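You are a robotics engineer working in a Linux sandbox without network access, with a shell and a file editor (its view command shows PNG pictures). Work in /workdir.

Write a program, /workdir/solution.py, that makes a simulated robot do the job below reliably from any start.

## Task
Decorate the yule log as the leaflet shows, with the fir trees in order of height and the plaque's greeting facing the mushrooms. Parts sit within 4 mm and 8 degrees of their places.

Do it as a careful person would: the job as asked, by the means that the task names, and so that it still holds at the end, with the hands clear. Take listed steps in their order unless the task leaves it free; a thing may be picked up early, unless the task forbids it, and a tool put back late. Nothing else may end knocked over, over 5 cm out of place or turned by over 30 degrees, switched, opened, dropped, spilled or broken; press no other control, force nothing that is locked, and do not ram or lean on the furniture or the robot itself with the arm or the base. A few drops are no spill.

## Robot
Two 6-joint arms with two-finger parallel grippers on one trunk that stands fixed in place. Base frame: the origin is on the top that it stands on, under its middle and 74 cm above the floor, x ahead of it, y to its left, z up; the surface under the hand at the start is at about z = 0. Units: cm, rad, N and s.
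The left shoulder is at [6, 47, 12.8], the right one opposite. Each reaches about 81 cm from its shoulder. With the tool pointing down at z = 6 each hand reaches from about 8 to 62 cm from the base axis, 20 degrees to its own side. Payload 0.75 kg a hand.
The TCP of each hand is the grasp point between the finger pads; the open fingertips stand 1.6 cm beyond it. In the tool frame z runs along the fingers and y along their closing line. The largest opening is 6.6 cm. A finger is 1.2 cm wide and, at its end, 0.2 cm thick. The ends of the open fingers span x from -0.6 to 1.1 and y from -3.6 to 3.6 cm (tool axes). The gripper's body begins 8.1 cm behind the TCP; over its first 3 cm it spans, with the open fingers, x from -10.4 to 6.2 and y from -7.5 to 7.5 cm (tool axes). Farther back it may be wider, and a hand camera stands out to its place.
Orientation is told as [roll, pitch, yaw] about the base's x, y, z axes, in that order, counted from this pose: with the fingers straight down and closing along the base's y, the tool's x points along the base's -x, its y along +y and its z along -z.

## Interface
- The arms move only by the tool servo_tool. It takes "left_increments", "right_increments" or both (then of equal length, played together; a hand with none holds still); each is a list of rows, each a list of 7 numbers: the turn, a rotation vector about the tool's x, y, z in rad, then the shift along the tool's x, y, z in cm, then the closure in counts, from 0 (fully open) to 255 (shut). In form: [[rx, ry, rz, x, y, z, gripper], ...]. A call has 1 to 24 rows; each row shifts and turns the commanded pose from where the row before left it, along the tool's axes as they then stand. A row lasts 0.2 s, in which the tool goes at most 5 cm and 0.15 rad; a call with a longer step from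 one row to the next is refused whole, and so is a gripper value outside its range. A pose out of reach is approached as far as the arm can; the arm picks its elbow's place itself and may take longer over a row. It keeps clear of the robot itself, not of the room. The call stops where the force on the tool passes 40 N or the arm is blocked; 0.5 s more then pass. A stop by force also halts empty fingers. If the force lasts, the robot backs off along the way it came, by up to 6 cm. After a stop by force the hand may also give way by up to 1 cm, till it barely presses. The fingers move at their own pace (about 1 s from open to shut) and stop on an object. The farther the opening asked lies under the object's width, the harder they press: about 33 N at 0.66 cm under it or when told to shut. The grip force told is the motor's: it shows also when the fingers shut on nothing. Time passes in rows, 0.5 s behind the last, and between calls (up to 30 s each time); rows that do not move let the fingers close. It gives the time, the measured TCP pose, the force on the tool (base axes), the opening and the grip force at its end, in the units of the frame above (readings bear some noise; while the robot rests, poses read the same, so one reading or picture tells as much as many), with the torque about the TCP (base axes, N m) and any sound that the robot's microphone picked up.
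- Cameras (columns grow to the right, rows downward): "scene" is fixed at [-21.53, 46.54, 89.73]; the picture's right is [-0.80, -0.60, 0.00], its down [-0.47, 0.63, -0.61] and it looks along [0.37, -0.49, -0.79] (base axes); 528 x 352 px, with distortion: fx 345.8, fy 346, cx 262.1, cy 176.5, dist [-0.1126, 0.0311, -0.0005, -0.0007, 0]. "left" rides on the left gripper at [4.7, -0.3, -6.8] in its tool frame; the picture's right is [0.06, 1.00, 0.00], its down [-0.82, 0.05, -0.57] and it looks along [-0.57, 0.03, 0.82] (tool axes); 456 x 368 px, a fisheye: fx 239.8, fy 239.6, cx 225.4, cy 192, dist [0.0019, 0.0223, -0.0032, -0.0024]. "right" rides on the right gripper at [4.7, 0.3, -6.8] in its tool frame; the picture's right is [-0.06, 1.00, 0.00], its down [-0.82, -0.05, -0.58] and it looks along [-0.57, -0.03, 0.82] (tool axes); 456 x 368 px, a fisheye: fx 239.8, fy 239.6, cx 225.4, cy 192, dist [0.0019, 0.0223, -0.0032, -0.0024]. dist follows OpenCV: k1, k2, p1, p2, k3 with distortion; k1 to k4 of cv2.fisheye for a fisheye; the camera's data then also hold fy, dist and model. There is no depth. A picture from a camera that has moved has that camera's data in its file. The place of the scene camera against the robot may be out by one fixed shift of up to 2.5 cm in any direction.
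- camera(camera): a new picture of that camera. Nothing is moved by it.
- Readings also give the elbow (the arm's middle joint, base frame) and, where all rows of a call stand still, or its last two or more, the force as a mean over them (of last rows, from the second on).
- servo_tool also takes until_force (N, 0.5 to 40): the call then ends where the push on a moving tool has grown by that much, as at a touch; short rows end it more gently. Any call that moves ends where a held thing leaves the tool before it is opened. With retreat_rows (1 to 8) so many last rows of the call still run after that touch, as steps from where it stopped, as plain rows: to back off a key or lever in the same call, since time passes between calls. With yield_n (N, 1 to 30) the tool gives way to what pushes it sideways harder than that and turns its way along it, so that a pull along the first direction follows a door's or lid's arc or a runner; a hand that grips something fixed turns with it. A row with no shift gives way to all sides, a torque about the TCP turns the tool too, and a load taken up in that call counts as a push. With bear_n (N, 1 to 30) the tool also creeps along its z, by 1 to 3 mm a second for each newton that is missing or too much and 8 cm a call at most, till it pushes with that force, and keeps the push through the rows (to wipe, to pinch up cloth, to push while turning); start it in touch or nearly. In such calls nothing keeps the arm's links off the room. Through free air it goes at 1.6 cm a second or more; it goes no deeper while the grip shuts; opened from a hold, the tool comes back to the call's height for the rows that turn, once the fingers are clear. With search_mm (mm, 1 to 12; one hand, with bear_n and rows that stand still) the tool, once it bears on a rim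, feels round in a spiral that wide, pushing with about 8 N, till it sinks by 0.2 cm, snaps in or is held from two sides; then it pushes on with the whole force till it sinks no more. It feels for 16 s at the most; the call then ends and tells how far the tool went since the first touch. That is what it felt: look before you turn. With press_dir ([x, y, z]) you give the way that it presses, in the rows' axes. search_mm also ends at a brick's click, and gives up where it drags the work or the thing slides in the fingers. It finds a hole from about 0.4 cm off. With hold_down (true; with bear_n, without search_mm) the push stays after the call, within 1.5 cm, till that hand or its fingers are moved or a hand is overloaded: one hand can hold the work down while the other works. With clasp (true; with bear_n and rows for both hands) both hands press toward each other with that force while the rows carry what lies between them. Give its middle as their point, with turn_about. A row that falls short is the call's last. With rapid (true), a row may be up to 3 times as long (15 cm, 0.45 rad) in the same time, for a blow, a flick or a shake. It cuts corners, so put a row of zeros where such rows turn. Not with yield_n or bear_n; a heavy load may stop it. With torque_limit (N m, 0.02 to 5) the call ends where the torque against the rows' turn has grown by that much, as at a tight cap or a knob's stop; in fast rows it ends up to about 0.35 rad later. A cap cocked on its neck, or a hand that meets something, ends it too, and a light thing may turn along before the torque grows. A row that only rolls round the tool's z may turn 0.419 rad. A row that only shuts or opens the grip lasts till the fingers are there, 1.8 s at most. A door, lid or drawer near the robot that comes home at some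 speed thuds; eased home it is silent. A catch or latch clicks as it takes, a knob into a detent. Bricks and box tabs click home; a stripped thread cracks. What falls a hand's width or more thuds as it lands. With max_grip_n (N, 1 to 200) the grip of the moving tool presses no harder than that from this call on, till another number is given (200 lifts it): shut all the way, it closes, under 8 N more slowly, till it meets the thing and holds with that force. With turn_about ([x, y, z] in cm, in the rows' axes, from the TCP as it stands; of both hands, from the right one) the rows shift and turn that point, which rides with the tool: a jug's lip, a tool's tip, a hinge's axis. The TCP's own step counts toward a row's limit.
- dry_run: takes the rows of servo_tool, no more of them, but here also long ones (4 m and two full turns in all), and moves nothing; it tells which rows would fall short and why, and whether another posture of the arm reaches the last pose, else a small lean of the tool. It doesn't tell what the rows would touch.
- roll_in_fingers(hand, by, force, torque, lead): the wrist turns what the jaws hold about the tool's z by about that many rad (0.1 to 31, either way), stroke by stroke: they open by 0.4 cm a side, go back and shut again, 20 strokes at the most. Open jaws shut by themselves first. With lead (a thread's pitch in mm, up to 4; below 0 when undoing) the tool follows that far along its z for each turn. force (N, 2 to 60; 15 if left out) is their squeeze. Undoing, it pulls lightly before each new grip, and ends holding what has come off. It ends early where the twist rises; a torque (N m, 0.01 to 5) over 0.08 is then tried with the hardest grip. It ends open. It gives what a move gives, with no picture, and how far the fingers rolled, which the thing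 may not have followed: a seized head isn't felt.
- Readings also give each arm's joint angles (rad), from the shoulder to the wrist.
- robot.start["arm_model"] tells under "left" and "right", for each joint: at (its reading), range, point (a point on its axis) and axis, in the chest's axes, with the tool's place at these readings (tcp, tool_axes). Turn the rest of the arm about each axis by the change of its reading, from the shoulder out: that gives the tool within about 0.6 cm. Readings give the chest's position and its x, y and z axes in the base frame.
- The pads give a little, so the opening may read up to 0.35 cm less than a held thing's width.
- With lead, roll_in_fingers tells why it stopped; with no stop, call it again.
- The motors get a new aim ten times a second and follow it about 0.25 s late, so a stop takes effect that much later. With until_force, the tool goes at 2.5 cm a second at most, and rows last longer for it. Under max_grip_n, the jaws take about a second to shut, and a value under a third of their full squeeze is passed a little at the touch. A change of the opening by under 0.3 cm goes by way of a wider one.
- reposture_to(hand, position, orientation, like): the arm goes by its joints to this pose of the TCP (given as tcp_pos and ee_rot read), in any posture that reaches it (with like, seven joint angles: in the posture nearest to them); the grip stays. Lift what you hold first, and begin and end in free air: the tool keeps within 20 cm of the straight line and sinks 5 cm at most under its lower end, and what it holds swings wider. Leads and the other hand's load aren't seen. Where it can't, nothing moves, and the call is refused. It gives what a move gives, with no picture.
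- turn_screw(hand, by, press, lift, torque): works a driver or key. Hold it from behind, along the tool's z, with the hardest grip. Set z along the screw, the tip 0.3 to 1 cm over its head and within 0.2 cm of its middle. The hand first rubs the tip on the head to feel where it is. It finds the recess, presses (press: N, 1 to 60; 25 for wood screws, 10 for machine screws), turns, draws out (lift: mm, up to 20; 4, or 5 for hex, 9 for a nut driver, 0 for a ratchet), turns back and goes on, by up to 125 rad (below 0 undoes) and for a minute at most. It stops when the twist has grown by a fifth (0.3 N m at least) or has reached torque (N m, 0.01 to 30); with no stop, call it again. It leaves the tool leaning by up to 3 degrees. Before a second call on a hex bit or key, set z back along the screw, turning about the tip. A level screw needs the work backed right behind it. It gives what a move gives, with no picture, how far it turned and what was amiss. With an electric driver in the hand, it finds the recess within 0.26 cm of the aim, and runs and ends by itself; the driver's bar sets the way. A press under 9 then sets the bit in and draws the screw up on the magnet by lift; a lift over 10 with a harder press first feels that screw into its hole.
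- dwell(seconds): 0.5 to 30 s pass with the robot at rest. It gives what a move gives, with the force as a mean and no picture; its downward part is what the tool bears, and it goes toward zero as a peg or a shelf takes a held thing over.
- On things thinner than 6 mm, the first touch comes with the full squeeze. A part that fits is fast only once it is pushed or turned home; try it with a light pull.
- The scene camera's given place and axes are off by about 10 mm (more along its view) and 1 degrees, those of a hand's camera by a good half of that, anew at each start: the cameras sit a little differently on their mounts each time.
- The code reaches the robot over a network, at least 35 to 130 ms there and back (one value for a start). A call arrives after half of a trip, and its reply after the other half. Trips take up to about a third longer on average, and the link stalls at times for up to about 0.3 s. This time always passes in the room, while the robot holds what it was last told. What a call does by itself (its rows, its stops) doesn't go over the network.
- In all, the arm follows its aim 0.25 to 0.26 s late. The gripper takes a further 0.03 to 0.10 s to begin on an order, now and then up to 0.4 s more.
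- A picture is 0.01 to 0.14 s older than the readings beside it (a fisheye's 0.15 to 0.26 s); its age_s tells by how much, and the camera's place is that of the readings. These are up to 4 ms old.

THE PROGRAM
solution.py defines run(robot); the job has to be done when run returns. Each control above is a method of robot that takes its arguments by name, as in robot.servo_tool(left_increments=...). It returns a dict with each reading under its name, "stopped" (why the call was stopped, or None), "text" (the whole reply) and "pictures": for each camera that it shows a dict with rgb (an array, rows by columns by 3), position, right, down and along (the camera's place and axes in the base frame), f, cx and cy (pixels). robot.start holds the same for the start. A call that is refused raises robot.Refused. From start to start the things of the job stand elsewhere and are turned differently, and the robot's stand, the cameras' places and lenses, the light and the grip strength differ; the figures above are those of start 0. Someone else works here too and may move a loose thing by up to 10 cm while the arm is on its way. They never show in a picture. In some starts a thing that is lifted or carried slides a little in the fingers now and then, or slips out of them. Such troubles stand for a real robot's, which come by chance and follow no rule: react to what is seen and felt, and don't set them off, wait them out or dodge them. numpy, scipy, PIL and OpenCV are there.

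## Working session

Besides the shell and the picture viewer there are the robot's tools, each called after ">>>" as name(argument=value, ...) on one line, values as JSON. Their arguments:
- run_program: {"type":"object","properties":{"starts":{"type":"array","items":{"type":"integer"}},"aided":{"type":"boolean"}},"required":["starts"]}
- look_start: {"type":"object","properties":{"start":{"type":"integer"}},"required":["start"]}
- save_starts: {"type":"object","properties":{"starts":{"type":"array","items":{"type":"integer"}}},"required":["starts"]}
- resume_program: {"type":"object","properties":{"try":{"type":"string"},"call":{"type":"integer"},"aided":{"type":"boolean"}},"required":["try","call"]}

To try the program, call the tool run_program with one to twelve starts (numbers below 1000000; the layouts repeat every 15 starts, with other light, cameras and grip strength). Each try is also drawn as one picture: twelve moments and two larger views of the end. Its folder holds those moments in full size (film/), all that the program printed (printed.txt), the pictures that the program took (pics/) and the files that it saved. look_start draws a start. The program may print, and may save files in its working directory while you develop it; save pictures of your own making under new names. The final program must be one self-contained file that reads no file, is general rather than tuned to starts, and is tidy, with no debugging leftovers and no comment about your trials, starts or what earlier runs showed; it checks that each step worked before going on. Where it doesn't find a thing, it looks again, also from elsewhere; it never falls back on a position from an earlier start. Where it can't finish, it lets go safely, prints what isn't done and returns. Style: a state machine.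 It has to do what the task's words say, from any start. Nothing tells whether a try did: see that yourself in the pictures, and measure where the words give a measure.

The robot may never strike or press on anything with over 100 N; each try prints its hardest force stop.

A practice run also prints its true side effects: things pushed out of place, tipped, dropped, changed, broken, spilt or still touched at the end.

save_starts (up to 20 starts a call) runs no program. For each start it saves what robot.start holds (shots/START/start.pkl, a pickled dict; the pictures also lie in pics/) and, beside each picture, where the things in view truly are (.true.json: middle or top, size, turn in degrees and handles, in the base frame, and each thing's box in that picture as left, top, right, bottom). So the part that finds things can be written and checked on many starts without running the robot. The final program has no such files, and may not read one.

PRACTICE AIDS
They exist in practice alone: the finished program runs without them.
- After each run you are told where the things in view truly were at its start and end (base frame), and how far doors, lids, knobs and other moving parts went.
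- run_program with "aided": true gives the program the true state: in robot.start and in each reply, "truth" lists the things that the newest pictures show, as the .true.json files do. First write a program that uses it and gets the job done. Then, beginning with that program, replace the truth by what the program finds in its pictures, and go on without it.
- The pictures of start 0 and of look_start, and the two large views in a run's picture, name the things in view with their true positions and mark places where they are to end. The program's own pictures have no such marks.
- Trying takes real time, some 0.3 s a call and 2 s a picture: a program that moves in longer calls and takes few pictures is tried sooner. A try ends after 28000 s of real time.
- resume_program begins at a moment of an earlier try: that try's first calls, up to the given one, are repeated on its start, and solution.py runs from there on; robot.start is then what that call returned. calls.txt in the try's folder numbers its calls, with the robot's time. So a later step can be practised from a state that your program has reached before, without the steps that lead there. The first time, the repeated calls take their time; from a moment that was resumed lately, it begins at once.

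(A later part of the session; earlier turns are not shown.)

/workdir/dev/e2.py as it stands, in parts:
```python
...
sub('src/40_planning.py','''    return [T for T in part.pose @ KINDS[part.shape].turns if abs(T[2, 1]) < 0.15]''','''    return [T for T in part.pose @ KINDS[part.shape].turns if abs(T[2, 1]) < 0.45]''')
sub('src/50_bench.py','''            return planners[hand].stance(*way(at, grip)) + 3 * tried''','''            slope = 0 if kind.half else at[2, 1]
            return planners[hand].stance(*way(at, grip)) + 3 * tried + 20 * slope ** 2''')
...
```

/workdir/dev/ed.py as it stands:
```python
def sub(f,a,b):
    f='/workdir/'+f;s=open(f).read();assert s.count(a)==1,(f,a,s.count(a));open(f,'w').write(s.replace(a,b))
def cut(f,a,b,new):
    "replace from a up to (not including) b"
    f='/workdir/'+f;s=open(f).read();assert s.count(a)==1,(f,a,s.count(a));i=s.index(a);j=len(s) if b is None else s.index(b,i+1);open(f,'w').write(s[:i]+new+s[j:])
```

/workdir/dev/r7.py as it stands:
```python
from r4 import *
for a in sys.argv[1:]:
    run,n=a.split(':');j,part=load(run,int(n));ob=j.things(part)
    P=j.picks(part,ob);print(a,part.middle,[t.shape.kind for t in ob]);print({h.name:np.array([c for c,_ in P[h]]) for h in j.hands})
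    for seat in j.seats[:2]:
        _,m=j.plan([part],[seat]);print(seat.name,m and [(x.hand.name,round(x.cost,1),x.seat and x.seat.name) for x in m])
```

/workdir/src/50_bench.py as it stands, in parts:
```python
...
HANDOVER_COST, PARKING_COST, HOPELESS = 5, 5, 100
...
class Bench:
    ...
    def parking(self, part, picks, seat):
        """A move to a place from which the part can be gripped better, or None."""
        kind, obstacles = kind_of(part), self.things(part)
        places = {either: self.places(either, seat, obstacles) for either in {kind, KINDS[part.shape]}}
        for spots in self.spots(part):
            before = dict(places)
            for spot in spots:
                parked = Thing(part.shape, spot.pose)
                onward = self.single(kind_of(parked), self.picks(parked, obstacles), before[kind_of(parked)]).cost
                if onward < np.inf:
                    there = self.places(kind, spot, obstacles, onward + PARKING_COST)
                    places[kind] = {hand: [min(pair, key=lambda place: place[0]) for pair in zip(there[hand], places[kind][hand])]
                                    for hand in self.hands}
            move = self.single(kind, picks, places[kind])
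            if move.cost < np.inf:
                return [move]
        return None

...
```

```bash
cd /workdir/dev && python - <<'EOF'
from ed import *
sub('src/50_bench.py','''                if onward < np.inf:
                    there''','''                if parked.stands and not part.stands:
                    onward = min(onward, HOPELESS / 4)
                if onward < np.inf:
                    there''')
EOF
cd .. && ./build.sh && cd dev && time python r7.py 035_start5:1 035_start2:0 | grep -v "^{"; cd ..; ./build.sh dev/trace.py dev/drop.py
```

```text
035_start5:1 [23.65 27.99  1.45] ['mast', 'wall', 'arm base', 'arm base', 'log', 'leaflet', 'rack', 'block', 'stem', 'stem', 'stem', 'cap', 'cap', 'cap', 'tree', 'tree', 'tree', 'plate']
left end plate [('left', np.float64(1.1), 'left end plate')]
right end plate [('left', np.float64(30.9), 'plate')]
035_start2:0 [22.4  32.39  1.15] ['mast', 'wall', 'arm base', 'arm base', 'log', 'leaflet', 'rack', 'block', 'stem', 'stem', 'stem', 'cap', 'cap', 'cap', 'tree', 'tree', 'tree', 'plate']
left end plate None
right end plate None
real	0m19.259s
user	0m21.295s
sys	0m0.252s
```

>>> run_program(starts=[2,5,7,11,12,13], aided=true)

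```text
start 2: the program ran to its end; ended at 535 s after 231 calls; force stops 0; side effects: none; picture: runs/036_start2/film.png
truly, at the start (base frame, cm): chocolate end plate middle [17.2, 30.7, 4.6], turned -84.0 degrees; chocolate end plate middle [17.8, 25.2, 4.6], turned -84.0 degrees; greeting plaque middle [18.5, 19.7, 2.7], turned 6.0 degrees; tall fir tree middle [25.6, -36.2, 4.8], turned 69.0 degrees; medium fir tree middle [23.3, -42.3, 4.3], turned 69.0 degrees; small fir tree middle [28.0, -30.0, 3.9], turned 69.0 degrees; mushroom stem middle [1.1, 22.3, 1.7], turned 116.0 degrees; mushroom cap middle [11.6, -22.5, 0.9], turned 89.0 degrees; mushroom stem middle [4.9, 28.8, 1.7], turned 110.0 degrees; mushroom cap middle [10.2, -31.1, 0.9], turned 109.0 degrees; mushroom stem middle [1.7, 11.7, 1.7], turned 85.0 degrees; mushroom cap middle [4.2, -31.7, 0.9], turned 69.0 degrees; yule log leaflet middle [36.8, 0.6, 14.5], turned -91.0 degrees; yule log middle [16.5, -2.2, 3.8], turned -90.0 degrees; chocolate rack middle [17.8, 25.2, 0.9], turned -84.0 degrees; tree block middle [25.6, -36.2, 1.5], turned -111.0 degrees
truly, at the end (base frame, cm): chocolate end plate middle [23.4, 30.2, 1.5], turned -173.0 degrees; chocolate end plate middle [19.1, 10.6, 4.8], turned -90.0 degrees; greeting plaque middle [18.5, 19.7, 2.7], turned 7.0 degrees; tall fir tree middle [25.6, -36.2, 4.8], turned 69.0 degrees; medium fir tree middle [23.3, -42.3, 4.3], turned 69.0 degrees; small fir tree middle [28.0, -30.0, 3.9], turned 69.0 degrees; mushroom stem middle [1.1, 22.3, 1.7], turned 116.0 degrees; mushroom cap middle [11.6, -22.5, 0.9], turned 89.0 degrees; mushroom stem middle [4.9, 28.8, 1.7], turned 110.0 degrees; mushroom cap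 middle [10.2, -31.1, 0.9], turned 109.0 degrees; mushroom stem middle [1.7, 11.7, 1.7], turned 85.0 degrees; mushroom cap middle [4.2, -31.7, 0.9], turned 69.0 degrees; tree block middle [25.6, -36.2, 1.5], turned -111.0 degrees; chocolate rack middle [17.8, 25.2, 0.9], turned -83.0 degrees; yule log middle [16.5, -2.3, 3.8], turned -90.0 degrees; yule log leaflet middle [36.8, 0.6, 14.5], turned -91.0 degrees
show right end plate injected slip
choose right end plate  grip brings the right end plate to its place
show plate injected slip
choose right end plate  grip brings the right end plate to its place
choose right end plate  grip brings the right end plate to its place
GIVEN UP right end plate
The yule log is decorated.

start 5: the program ran to its end; ended at 662 s after 295 calls; force stops 0; side effects: none; picture: runs/036_start5/film.png
truly, at the start (base frame, cm): chocolate end plate middle [16.5, 32.6, 4.6], turned -79.0 degrees; chocolate end plate middle [17.6, 27.2, 4.6], turned -79.0 degrees; greeting plaque middle [18.6, 21.8, 2.7], turned 11.0 degrees; tall fir tree middle [25.0, -34.8, 4.8], turned 68.0 degrees; medium fir tree middle [22.6, -40.9, 4.3], turned 68.0 degrees; small fir tree middle [27.5, -28.7, 3.9], turned 68.0 degrees; mushroom stem middle [2.0, 29.9, 1.7], turned 93.0 degrees; mushroom cap middle [14.7, -22.5, 0.9], turned 128.0 degrees; mushroom stem middle [2.8, 25.3, 1.7], turned 99.0 degrees; mushroom cap middle [7.0, -32.2, 0.9], turned 87.0 degrees; mushroom stem middle [4.0, 17.6, 1.7], turned 94.0 degrees; mushroom cap middle [14.2, -35.0, 0.9], turned 99.0 degrees; yule log leaflet middle [34.6, -1.6, 14.5], turned -89.0 degrees; yule log middle [16.5, -2.2, 3.8], turned -90.0 degrees; tree block middle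 [25.0, -34.8, 1.5], turned -112.0 degrees; chocolate rack middle [17.6, 27.2, 0.9], turned -79.0 degrees
truly, at the end (base frame, cm): chocolate end plate middle [19.1, 10.6, 4.8], turned 90.0 degrees; chocolate end plate middle [19.0, -15.1, 4.8], turned -90.0 degrees; greeting plaque middle [18.7, 20.9, 2.7], turned 11.0 degrees; tall fir tree middle [25.0, -34.8, 4.8], turned 68.0 degrees; medium fir tree middle [22.6, -40.9, 4.3], turned 68.0 degrees; small fir tree middle [27.5, -28.7, 3.9], turned 68.0 degrees; mushroom stem middle [2.0, 29.9, 1.7], turned 93.0 degrees; mushroom cap middle [14.7, -22.5, 0.9], turned 128.0 degrees; mushroom stem middle [2.8, 25.3, 1.7], turned 99.0 degrees; mushroom cap middle [7.0, -32.2, 0.9], turned 87.0 degrees; mushroom stem middle [4.0, 17.6, 1.7], turned 94.0 degrees; mushroom cap middle [14.2, -35.0, 0.9], turned 99.0 degrees; tree block middle [25.0, -34.8, 1.5], turned -112.0 degrees; chocolate rack middle [17.6, 26.6, 0.9], turned -79.0 degrees; yule log leaflet middle [34.6, -1.6, 14.5], turned -89.0 degrees; yule log middle [16.5, -2.3, 3.8], turned -90.0 degrees
show right end plate injected slip
fetch right end plate the plate is not where it was
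fetch right end plate the plate is not where it was
show right end plate injected slip
The yule log is decorated.

start 7: the program ran to its end; ended at 508 s after 210 calls; force stops 0; side effects: none; picture: runs/036_start7/film.png
truly, at the start (base frame, cm): chocolate end plate middle [17.7, 37.2, 4.6], turned -93.0 degrees; chocolate end plate middle [17.4, 31.7, 4.6], turned -93.0 degrees; greeting plaque middle [17.1, 26.2, 2.7], turned -3.0 degrees; tall fir tree middle [20.2, -31.2, 4.8], turned 104.0 degrees; medium fir tree middle [21.8, -37.6, 4.3], turned 104.0 degrees; small fir tree middle [18.6, -24.8, 3.9], turned 104.0 degrees; mushroom stem middle [-0.5, 20.9, 1.7], turned 126.0 degrees; mushroom cap middle [4.1, -17.2, 0.9], turned 68.0 degrees; mushroom stem middle [9.0, 27.8, 1.7], turned 121.0 degrees; mushroom cap middle [10.9, -32.7, 0.9], turned 52.0 degrees; mushroom stem middle [9.1, 21.5, 1.7], turned 118.0 degrees; mushroom cap middle [2.4, -34.3, 0.9], turned 88.0 degrees; yule log leaflet middle [36.2, -8.0, 14.5], turned -88.0 degrees; yule log middle [16.5, -2.2, 3.8], turned -90.0 degrees; tree block middle [20.2, -31.2, 1.5], turned -76.0 degrees; chocolate rack middle [17.4, 31.7, 0.9], turned -93.0 degrees
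truly, at the end (base frame, cm): chocolate end plate middle [19.1, 10.6, 4.8], turned 90.0 degrees; chocolate end plate middle [24.0, 28.6, 1.4], turned 177.0 degrees; greeting plaque middle [17.0, 25.9, 2.7], turned -3.0 degrees; tall fir tree middle [20.2, -31.2, 4.8], turned 104.0 degrees; medium fir tree middle [21.8, -37.6, 4.3], turned 104.0 degrees; small fir tree middle [18.6, -24.8, 3.9], turned 104.0 degrees; mushroom stem middle [-0.5, 20.9, 1.7], turned 126.0 degrees; mushroom cap middle [4.1, -17.2, 0.9], turned 68.0 degrees; mushroom cap middle [10.9, -32.7, 0.9], turned 52.0 degrees; mushroom stem middle [9.1, 21.5, 1.7], turned 118.0 degrees; mushroom cap middle [2.4, -34.3, 0.9], turned 88.0 degrees; tree block middle [20.2, -31.2, 1.5], turned -76.0 degrees; chocolate rack middle [17.4, 31.7, 0.9], turned -93.0 degrees; yule log leaflet middle [36.2, -8.0, 14.5], turned -88.0 degrees; yule log middle [16.5, -2.3, 3.8], turned -90.0 degrees
show right end plate injected slip
choose right end plate  grip brings the right end plate to its place
choose right end plate  grip brings the right end plate to its place
choose right end plate  grip brings the right end plate to its place
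choose right end plate  grip brings the right end plate to its place
GIVEN UP right end plate
The yule log is decorated.

start 11: the program ran to its end; ended at 544 s after 231 calls; force stops 0; side effects: none; picture: runs/036_start11/film.png
truly, at the start (base frame, cm): chocolate end plate middle [16.8, 35.2, 4.6], turned -72.0 degrees; chocolate end plate middle [18.4, 29.9, 4.6], turned -72.0 degrees; greeting plaque middle [20.1, 24.7, 2.7], turned 18.0 degrees; tall fir tree middle [20.1, -31.7, 4.8], turned 85.0 degrees; medium fir tree middle [19.5, -38.3, 4.3], turned 85.0 degrees; small fir tree middle [20.7, -25.1, 3.9], turned 85.0 degrees; mushroom stem middle [2.5, 32.4, 1.7], turned 69.0 degrees; mushroom cap middle [3.9, -24.3, 0.9], turned 110.0 degrees; mushroom stem middle [7.8, 26.6, 1.7], turned 62.0 degrees; mushroom cap middle [10.0, -29.1, 0.9], turned 120.0 degrees; mushroom stem middle [5.0, 13.8, 1.7], turned 128.0 degrees; mushroom cap middle [0.1, -34.2, 0.9], turned 65.0 degrees; yule log leaflet middle [34.0, -7.8, 14.5], turned -92.0 degrees; chocolate rack middle [18.4, 29.9, 0.9], turned -72.0 degrees; yule log middle [16.5, -2.2, 3.8], turned -90.0 degrees; tree block middle [20.1, -31.7, 1.5], turned -95.0 degrees
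truly, at the end (base frame, cm): chocolate end plate middle [19.0, 10.6, 4.8], turned -90.0 degrees; chocolate end plate middle [12.4, 16.8, 0.8], turned -90.0 degrees; greeting plaque middle [20.3, 24.8, 2.7], turned 18.0 degrees; tall fir tree middle [20.1, -31.7, 4.8], turned 85.0 degrees; medium fir tree middle [19.5, -38.3, 4.3], turned 85.0 degrees; small fir tree middle [20.7, -25.1, 3.9], turned 85.0 degrees; mushroom stem middle [2.5, 32.4, 1.7], turned 69.0 degrees; mushroom cap middle [3.9, -24.3, 0.9], turned 110.0 degrees; mushroom stem middle [7.8, 26.6, 1.7], turned 62.0 degrees; mushroom cap middle [10.0, -29.1, 0.9], turned 120.0 degrees; mushroom stem middle [5.0, 13.8, 1.7], turned 128.0 degrees; mushroom cap middle [0.1, -34.2, 0.9], turned 65.0 degrees; tree block middle [20.1, -31.7, 1.5], turned -95.0 degrees; chocolate rack middle [18.4, 30.0, 0.9], turned -72.0 degrees; yule log leaflet middle [34.0, -7.8, 14.5], turned -92.0 degrees; yule log middle [16.5, -2.3, 3.8], turned -90.0 degrees
show right end plate injected slip
show right end plate injected slip
choose right end plate  grip brings the right end plate to its place
choose right end plate  grip brings the right end plate to its place
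choose right end plate  grip brings the right end plate to its place
GIVEN UP right end plate
The yule log is decorated.

start 12: the program ran to its end; ended at 663 s after 285 calls; force stops 0; side effects: none; picture: runs/036_start12/film.png
truly, at the start (base frame, cm): chocolate end plate middle [20.5, 30.8, 4.6], turned -111.0 degrees; chocolate end plate middle [18.6, 25.6, 4.6], turned -111.0 degrees; greeting plaque middle [16.7, 20.5, 2.7], turned -21.0 degrees; tall fir tree middle [22.9, -35.9, 4.8], turned 83.0 degrees; medium fir tree middle [22.1, -42.5, 4.3], turned 83.0 degrees; small fir tree middle [23.7, -29.4, 3.9], turned 83.0 degrees; mushroom stem middle [0.9, 32.6, 1.7], turned 66.0 degrees; mushroom cap middle [4.2, -19.8, 0.9], turned 72.0 degrees; mushroom stem middle [1.0, 19.4, 1.7], turned 99.0 degrees; mushroom cap middle [3.1, -33.2, 0.9], turned 76.0 degrees; mushroom stem middle [-0.4, 13.7, 1.7], turned 115.0 degrees; mushroom cap middle [11.5, -35.9, 0.9], turned 96.0 degrees; yule log leaflet middle [35.6, 3.3, 14.5], turned -86.0 degrees; yule log middle [16.5, -2.2, 3.8], turned -90.0 degrees; chocolate rack middle [18.6, 25.6, 0.9], turned -111.0 degrees; tree block middle [22.9, -35.9, 1.5], turned -97.0 degrees
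truly, at the end (base frame, cm): chocolate end plate middle [24.1, 32.9, 1.2], turned 67.0 degrees; chocolate end plate middle [19.0, -15.1, 4.8], turned 90.0 degrees; greeting plaque middle [15.8, 19.7, 2.7], turned -23.0 degrees; tall fir tree middle [22.9, -35.9, 4.8], turned 83.0 degrees; medium fir tree middle [22.1, -42.5, 4.3], turned 83.0 degrees; small fir tree middle [23.7, -29.4, 3.9], turned 83.0 degrees; mushroom stem middle [0.9, 32.6, 1.7], turned 66.0 degrees; mushroom cap middle [4.2, -19.8, 0.9], turned 72.0 degrees; mushroom stem middle [1.0, 19.4, 1.7], turned 99.0 degrees; mushroom cap middle [3.1, -33.2, 0.9], turned 76.0 degrees; mushroom stem middle [-0.4, 13.7, 1.7], turned 115.0 degrees; mushroom cap middle [11.5, -35.9, 0.9], turned 96.0 degrees; tree block middle [22.9, -35.9, 1.5], turned -97.0 degrees; chocolate rack middle [17.9, 24.7, 0.9], turned -113.0 degrees; yule log leaflet middle [35.6, 3.3, 14.5], turned -86.0 degrees; yule log middle [16.5, -2.2, 3.8], turned -90.0 degrees
show right end plate injected slip
fetch right end plate the plate is not where it was
fetch left end plate l; the commanded pose is now the measured one
carry left end plate injected slip
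choose left end plate o grip brings the left end plate to its place
choose left end plate o grip brings the left end plate to its place
GIVEN UP left end plate
The yule log is decorated.

start 13: the program ran to its end; ended at 540 s after 241 calls; force stops 0; side effects: none; picture: runs/036_start13/film.png
truly, at the start (base frame, cm): chocolate end plate middle [18.6, 29.8, 4.6], turned -81.0 degrees; chocolate end plate middle [19.4, 24.4, 4.6], turned -81.0 degrees; greeting plaque middle [20.3, 18.9, 2.7], turned 9.0 degrees; tall fir tree middle [21.8, -34.1, 4.8], turned 71.0 degrees; medium fir tree middle [19.7, -40.4, 4.3], turned 71.0 degrees; small fir tree middle [23.9, -27.9, 3.9], turned 71.0 degrees; mushroom stem middle [9.1, 33.0, 1.7], turned 90.0 degrees; mushroom cap middle [1.7, -21.0, 0.9], turned 109.0 degrees; mushroom stem middle [-0.6, 26.1, 1.7], turned 105.0 degrees; mushroom cap middle [9.2, -22.7, 0.9], turned 108.0 degrees; mushroom stem middle [-1.4, 10.5, 1.7], turned 77.0 degrees; mushroom cap middle [8.4, -28.9, 0.9], turned 83.0 degrees; yule log leaflet middle [35.4, 5.3, 14.5], turned -88.0 degrees; tree block middle [21.8, -34.1, 1.5], turned -109.0 degrees; yule log middle [16.5, -2.2, 3.8], turned -90.0 degrees; chocolate rack middle [19.4, 24.4, 0.9], turned -81.0 degrees
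truly, at the end (base frame, cm): chocolate end plate middle [19.1, -15.1, 4.8], turned 90.0 degrees; chocolate end plate middle [19.2, 10.5, 4.8], turned -90.0 degrees; greeting plaque middle [20.4, 18.4, 2.7], turned 9.0 degrees; tall fir tree middle [21.8, -34.1, 4.8], turned 71.0 degrees; medium fir tree middle [19.7, -40.4, 4.3], turned 71.0 degrees; small fir tree middle [23.9, -27.9, 3.9], turned 71.0 degrees; mushroom stem middle [9.1, 33.0, 1.7], turned 90.0 degrees; mushroom cap middle [1.7, -21.0, 0.9], turned 109.0 degrees; mushroom stem middle [-0.6, 26.1, 1.7], turned 105.0 degrees; mushroom cap middle [9.2, -22.7, 0.9], turned 108.0 degrees; mushroom stem middle [-1.4, 10.5, 1.7], turned 77.0 degrees; mushroom cap middle [8.4, -28.9, 0.9], turned 83.0 degrees; tree block middle [21.8, -34.1, 1.5], turned -109.0 degrees; chocolate rack middle [19.6, 23.8, 0.9], turned -81.0 degrees; yule log leaflet middle [35.4, 5.3, 14.5], turned -88.0 degrees; yule log middle [16.5, -2.3, 3.8], turned -90.0 degrees
show right end plate injected slip
fetch right end plate the plate is not where it was
carry left end plate injected slip
The yule log is decorated.
```

```bash
cd /workdir; cat build.sh; ls; wc -l src/*; ls runs | tail -20
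```

```text
#!/bin/sh
# build.sh [extra files]: concatenates src/*.py (and extras) into solution.py and dev/sol.py
cd /workdir; cat src/*.py > dev/sol.py; cat src/*.py "$@" > solution.py
build.sh
dev
mont.py
pics
runs
shots
solution.py
src
start0
view
    86 src/10_geometry.py
   217 src/15_shapes.py
   232 src/20_arm.py
    31 src/28_colour.py
   281 src/30_vision.py
   185 src/35_finding.py
    98 src/37_fallen.py
   236 src/40_planning.py
   115 src/45_hands.py
   266 src/50_bench.py
   339 src/60_job.py
  2086 total
029_start5
030_start5
031_start5
032_start5
033_start5
034_start5
035_start10
035_start2
035_start3
035_start4
035_start5
035_start6
035_start8
035_start9
036_start11
036_start12
036_start13
036_start2
036_start5
036_start7
```

```bash
cd /workdir; cat src/60_job.py
```

```text
# ---------------------------------------------------------------- the job

WIDE_VIEWS = [(18, 36, 28, -70, -10), (14, 22, 28, -90, -10), (17, 14, 25, 0, 5), (12, 28, 24, 0, -5)]
LOG_VIEWS = [(18, 8, 24, -90, -5), (19, -2, 24, -170, -5), (15, 4, 22, -10, 0), (18, 4, 19, -70, 22)]
SURVEY_SHIFTS = [(0, 0, 0, 0, 0), (2, 2, 1, 20, 0), (-1, 4, 2, 10, 5)]
SEARCH_PLACES = [(x, y, 2.0) for x in (6, 20, 33) for y in (-36, -20, 0, 20, 36)]
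NUDGES = [(0, 0, 0), (0, 0, 0), (0.1, 0, 0), (-0.1, 0, 0), (0, 0.08, 0), (0, -0.08, 0), (0.2, 0, 0), (-0.2, 0, 0)]
MOST_TROUBLES, MOST_INSPECTIONS = 7, 3


class Job(Bench):
    """The state machine. Each state is a method that returns the next one; trouble leads to recover."""

    def __init__(self, robot):
        super().__init__(robot)
        self.pictures, self.sightings = [], []
        self.surveys, self.inspections, self.troubles = 0, 0, 0
        self.seat, self.part, self.moves, self.origin = None, None, [], None
        self.nudges, self.last_seen = [], np.array(SEARCH_PLACES[0])
        self.read_plaque = None

    def survey(self):
        """Looks over the bench from high up, calibrates cameras and arms on the log, and finds all things."""
        wide, close = (np.add(views, SURVEY_SHIFTS[self.surveys]) for views in (WIDE_VIEWS, LOG_VIEWS))
        self.surveys += 1
        for hand in self.hands:
            hand.sweep(wide[0])
        for hand in self.hands:
            pictures = [hand.sweep(view) for view in (*wide[:2], *close, *wide[2:])]
            self.pictures += pictures
            if not any(picture.eye is hand.eye for picture, _ in self.sightings):
                hand.eye.calibrate(pictures)
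            self.sightings += sight_log(pictures[2:-2])
        if all(sum(picture.eye is hand.eye for picture, _ in self.sightings) >= 3 for hand in self.hands):
            self.log.pose = calibrate(self.sightings)
            for picture in self.pictures:
                picture.refresh()
            self.mast.pose, self.leaflet = find_mast(self.pictures), find_leaflet(self.pictures, self.log)
            self.take_stock(self.pictures, KINDS)
        if self.surveys < len(SURVEY_SHIFTS) and (not self.leaflet or any(self.lacking(shape) > 0 for shape in KINDS)):
            return self.survey
        return self.choose if self.leaflet else self.finish

    def choose(self):
        """Picks the next seat of the leaflet's current step, a part for it and the grips."""
        seats = next((seats for step in self.steps if (seats := [seat for seat in step if not seat.part])), None)
        if seats is None:
            return self.inspect
        if self.troubles > MOST_TROUBLES:
            return self.finish
        self.seat, self.part, self.moves = seats[0], None, []
        if self.lacking(self.seat.shape) > 0:
            return self.search
        parts = [part for part in self.loose if part.shape is self.seat.shape]
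        if self.seat.shape is PLAQUE and self.read_plaque is not parts[0]:
            return self.read
        groups = [[part] for part in parts if not part.stands] + [[part for part in parts if part.stands]]
        for group in filter(None, groups):
            self.part, self.moves = self.plan(group, seats)
            if self.moves:
                self.seat = self.moves[-1].seat
                return self.fetch
        self.loose.remove(self.part)
        self.last_seen = self.part.middle
        raise Trouble(f"no grip brings the {self.seat.name} to its place")

    def search(self):
        """Looks for a missing part: first where it was last seen, then ever farther from there."""
        shape, examined, headings = self.seat.shape, [], np.add((0, 120, 240), 40 * self.troubles)
        places = sorted(SEARCH_PLACES, key=lambda place: np.linalg.norm(place - self.last_seen))
        for place in (self.last_seen, *places):
            pictures = self.look_at(np.r_[place[:2], 2.0], headings, 10, 16)
            known = list(self.loose)
            self.take_stock(pictures, [shape])
            for stem in [part for part in self.loose if part.shape is STEM and part not in known]:
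                if lean_of(best_outline(pictures, STEM, stem.middle, self.things(stem))) > 0.6:
                    self.loose.remove(stem)
            for point in stray_patches(pictures, shape, self.things())[:6]:
                if self.lacking(shape) > 0 and all(np.linalg.norm(point - other) > 1.5 + shape.radius for other in examined):
                    examined.append(point)
                    self.loose += filter(None, [find_fallen(self.look_at(point, headings, 20, 9), shape, point, self.things())])
            if self.lacking(shape) <= 0:
                return self.choose
        self.troubles += 3
        raise Trouble(f"a {shape.kind} is nowhere to be seen")

    def read(self):
        """Finds out which face of the plaque bears the greeting."""
        plaque = next(part for part in self.loose if part.shape is PLAQUE)
        headings = np.degrees(yaw_of(plaque.pose)) + np.array([90, -90]) + 25 * (self.troubles % 3 - 1) * bool(self.troubles)
        side = greeting_side(self.look_at(plaque.middle, headings, 35, 8), plaque, self.things(plaque))
        if side is None:
            self.loose.remove(plaque)
            self.last_seen = plaque.middle
            raise Trouble("the plaque's greeting cannot be made out")
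        plaque.pose = plaque.pose @ flat_pose(0, 0, np.pi * (side > 0))
        self.read_plaque = plaque
        return self.choose

    def fetch(self):
        """Comes over the part, corrects by two pictures, grips it and lifts it clear."""
        move, part = self.moves[0], self.part
        hand, kind, stood = move.hand, kind_of(part), part.stands
        part.pose, self.last_seen = move.source, part.middle
        self.rest(self.other(hand))
        self.travel(hand, way_to(part, part.pose, move.grip)[0])
        hand.set_gap(kind.open_gap)
        self.loose.remove(part)
        for stage in (1, 2):
            picture = hand.look()
            if stage == 1:
                part.pose = slid([picture], part, 1.25, 0.25, others=self.things())[0]
            pivot, spread = (part.pose, IN_VIEW) if stood else (pose(part.middle), LYING_IN_VIEW)
            fit = fit_either(picture, part, self.things(), pivot, spread, spread)
            if not fit.confirmed(0.7):
                raise Trouble(f"the {part.shape.kind} is not where it was")
            part.pose = upright(fit.pose, fit.pose[2, 3]) if stood else fit.pose
            hand.settle(way_to(part, part.pose, move.grip)[stage])
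        if part.shape is PLATE and not stood:
            hand.set_gap(0)
            part.pose = raised(part.pose)
            hand.go(part.pose @ move.grip, step=0.5, free=False)
        hand.grasp(part, self.things(), JUST_GRIPPED if stood else PICKED_UP)
        self.origin = hand, part.pose
        hand.go(shifted(hand.pose, (kind.depth + 1.2) * UP), step=0.7)
        self.nudges = list(NUDGES)
        if self.seat.anchor is TABLE:
            return self.lay_down
        if kind.half and (len(self.moves) > 1 or not stood):
            return self.show
        return self.hand_over if len(self.moves) > 1 else self.carry

    def lay_down(self):
        """Puts the part on the table; a stem that is let go nearly upright rights itself."""
        move = self.moves[0]
        tool = move.target @ move.grip
        self.travel(move.hand, shifted(tool, LOOK_HEIGHT * UP))
        move.hand.settle(shifted(tool, 0.6 * UP))
        move.hand.go(shifted(tool, -0.15 * UP), step=0.25, free=False)
        return self.release

    def show(self):
        """Holds a flat part up for the other hand's camera: only its face tells whether it has turned in the fingers."""
        hand, shape = self.moves[0].hand, self.part.shape
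        viewer = self.other(hand)
        views = [grip((0, 0, shape.height / 2), 45, heading) @ pose((0, 0, -13)) for heading in (90, -90)]
        _, at, view = min(((*self.meeting(shape, hand, viewer, inverse(hand.load.pose), view, self.things()), view)
                           for view in views), key=lambda option: option[0])
        if at is not None:
            self.travel(hand, hand.putting(at))
            viewer.set_gap(FULL_GAP)
            self.travel(viewer, at @ view)
            hand.see_face(viewer.look(), self.things())
            self.rest(viewer)
        return self.hand_over if len(self.moves) > 1 else self.carry

    def hand_over(self):
        """Passes the part to the other hand, in the air."""
        giver, taker = (move.hand for move in self.moves)
        kind, taken = KINDS[self.part.shape], self.moves[1].grip
        self.travel(giver, giver.putting(self.moves[0].target))
        giver.see_load(giver.look(), self.things())
        part = giver.carried()
        others = self.things() + body_of(giver.chain, giver.q, giver.gap)
        taker.set_gap(kind.open_gap)
        self.travel(taker, part.pose @ taken @ DRAWN_BACK)
        for back in (1.5, 0.0):
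            fit = Fit(taker.look(), part, (0.6, 0.4, 0.3, 0.015, 0.01, 0.015), (14, 10, 6, 4, 3, 2), others,
                      plain=True)
            if not fit.holds(10, 0.5):
                raise Trouble("the part is not seen in the other hand")
            part.pose = fit.pose
            taker.settle(part.pose @ taken @ pose((0, 0, -back)))
        taker.grasp(part, others)
        giver.let_go(kind.open_gap)
        giver.go(giver.pose @ DRAWN_BACK, step=1.5)
        self.moves.pop(0)
        self.rest(giver)
        return self.carry

    def carry(self):
        """Brings the part to just above its seat."""
        move, seat = self.moves[0], self.seat
        hand, kind = move.hand, KINDS[seat.shape]
        seat.local = seat.local @ flat_pose(0, 0, yaw_of(move.target) - yaw_of(seat.pose))
        entering = kind.entering(move.grip)
        for _ in range(3):
            aim = seat.pose
            self.travel(hand, hand.putting(shifted(aim, seat.aside) @ entering, kind.depth + HOVER))
            self.aim_at_seat(hand)
            if np.linalg.norm(move.target[:2, 3] - aim[:2, 3]) < 1.5:
                break
        hand.go(hand.putting(move.target @ entering, kind.depth + 1.0), step=0.6)
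        return self.insert

    def aim_at_seat(self, hand):
        picture = hand.look()
        hand.see_load(picture, self.things())
        target = self.see_seat(picture, self.seat, [hand.carried()])
        if target is None:
            raise Trouble(f"the {self.seat.anchor.shape.kind} is not where it was")
        self.moves[0].target = target

    def insert(self):
        """Lowers the part into its seat; where it is held up, lifts it, looks and tries again."""
        move, seat = self.moves[0], self.seat
        hand, kind = move.hand, KINDS[seat.shape]
        entering = kind.entering(move.grip)
        hand.go(hand.putting(move.target @ entering, kind.depth + 0.6), step=0.4)
        self.aim_at_seat(hand)
        target = shifted(move.target, hand.pose[:3, :3] @ self.nudges.pop(0) * (1, 1, 0) - 0.05 * seat.aside)
        hand.poise(target @ entering, kind.depth + 0.25)
        sunk = kind.depth - 0.6
        if not kind.half or hand.lower(target @ entering, sunk) < 0.33:
            if kind.half:
                for inward, lean in ((-0.1, 1.0), (-0.17, 0.4), (-0.2, 0.0)):
                    hand.go(hand.putting(target @ kind.entering(move.grip, inward, lean), sunk), step=0.2, free=False)
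                target = target @ kind.entering(move.grip, -0.05, 0.0)
            if hand.lower(target, -0.3) < 0.58:
                return self.release
        if not self.nudges:
            raise Trouble(f"the {seat.name} does not go in")
        if kind.half and len(self.nudges) % 3 == 1:
            hand.go(hand.putting(move.target @ entering, kind.depth + HOVER), step=0.6)
            return self.show
        return self.insert

    def release(self):
        """Lets go of the part and rises clear of it."""
        hand, seat = self.moves[0].hand, self.seat
        hand.let_go(KINDS[seat.shape].loose_gap)
        self.part.pose, seat.part = seat.pose, self.part
        if seat not in self.seats:
            self.loose.append(self.part)
            self.troubles += 1
        hand.draw_off(LOOK_HEIGHT * UP)
        return self.verify if seat in self.seats else self.choose

    def verify(self):
        """Sees that the part sits in its place; in doubt it looks from elsewhere."""
        if not self.sits(self.seat, [self.moves[0].hand.look()]):
            self.recheck(self.seat)
        self.troubles, self.shunned = 0, []
        return self.choose

    def sits(self, seat, pictures):
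        """Whether the pictures, each counted by how much of a placed part it should show, have it in its place."""
        vote, middle = 0, (0, 0, seat.shape.height / 2)
        for picture in pictures:
            if (place := self.see_seat(picture, seat)) is not None:
                part, others = Thing(seat.shape, place), self.things(seat.part)
                fit = fit_either(picture, part, others, part.pose, IN_PLACE, OUT_OF_PLACE)
                off = inverse(part.pose) @ fit.pose
                good = fit.confirmed(0.8) and np.linalg.norm(apply(off, middle) - middle) < 0.36 and lean_of(off) < 0.105
                vote += fit.expected if good else -fit.expected
        return vote >= 10

    def recheck(self, seat):
        if not self.sits(seat, self.look_at(seat.part.middle, (0, 70, -70), 25, 9)):
            self.last_seen, seat.part = seat.part.middle, None
            raise Trouble(f"the {seat.name} does not sit in its place")

    def inspect(self):
        """Looks the finished log over."""
        self.inspections += 1
        if self.inspections > MOST_INSPECTIONS:
            return self.finish
        pictures = [picture for y in (7, -7) for picture in
                    self.look_at(apply(self.log.pose, (-1, y, 5)), [np.degrees(yaw_of(self.log.pose)) - 6 * y], 20, 15)]
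        covered = [seat for seat in self.seats if seat.shape is STEM]
        for seat in self.seats:
            if seat not in covered and not self.sits(seat, pictures):
                self.recheck(seat)
        return self.finish

    def recover(self):
        """After trouble: frees the hands and draws them back, so that the step can begin anew."""
        self.troubles += 1
        if self.troubles > MOST_TROUBLES:
            return self.finish
        if self.moves:
            move = self.moves[0]
            self.shunned.append((move.hand, (move.target if move.hand.load else move.source) @ move.grip))
            self.moves = []
        self.free_hands()
        return self.choose if self.leaflet else self.survey

    def free_hands(self):
        for hand in self.hands:
            if hand.load and not hand.holds():
                self.last_seen, hand.load = hand.carried().middle, None
        for hand in sorted(self.hands, key=lambda hand: bool(hand.load)):
            if hand.load:
                self.set_down(hand)
            hand.let_go(min(hand.gap + 1.0, FULL_GAP))
            if self.other(hand).load and self.other(hand).carried().distance(hand.pose[:3, 3]) < LOOK_HEIGHT:
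                hand.draw_off(-LOOK_HEIGHT * hand.pose[:3, 2])
            elif hand.pose[2, 3] < 14:
                hand.back_off()
            self.rest(hand)

    def set_down(self, hand):
        """Puts the held part back where it was taken from, or else on a free spot of the table."""
        part = hand.carried()
        depth = KINDS[part.shape].depth
        planner = Planner(hand.chain, self.things(), hand.gap + 1)
        spots = [flat_pose(*point[:2], yaw_of(part.pose)) for point in self.free_spots(part, part.shape.radius + 2)]
        for spot in ([self.origin[1]] if self.origin[0] is hand else []) + spots:
            if planner.stance(hand.putting(spot), hand.putting(spot, LOOK_HEIGHT)) < np.inf:
                if part.middle[2] < 14:
                    hand.draw_off((depth + 1) * UP)
                self.travel(hand, hand.putting(spot, depth + HOVER))
                hand.poise(spot, depth + 0.3)
                hand.lower(spot, -0.2)
                self.loose.append(Thing(part.shape, spot))
                return

    def finish(self):
        """Leaves the hands empty and clear, and says what is not done."""
        for _ in range(2):
            with contextlib.suppress(Trouble):
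                self.free_hands()
                break
        undone = [seat.name for seat in self.seats if not seat.part]
        print("Not done: " + ", ".join(undone) if undone else "The yule log is decorated.")
        return None


def run(robot):
    job = Job(robot)
    state = job.survey
    while state:
        try:
            state = state()
        except (Trouble, robot.Refused) as trouble:
            print(f"{state.__name__}: {trouble}")
            state = None if state == job.finish else job.recover
```

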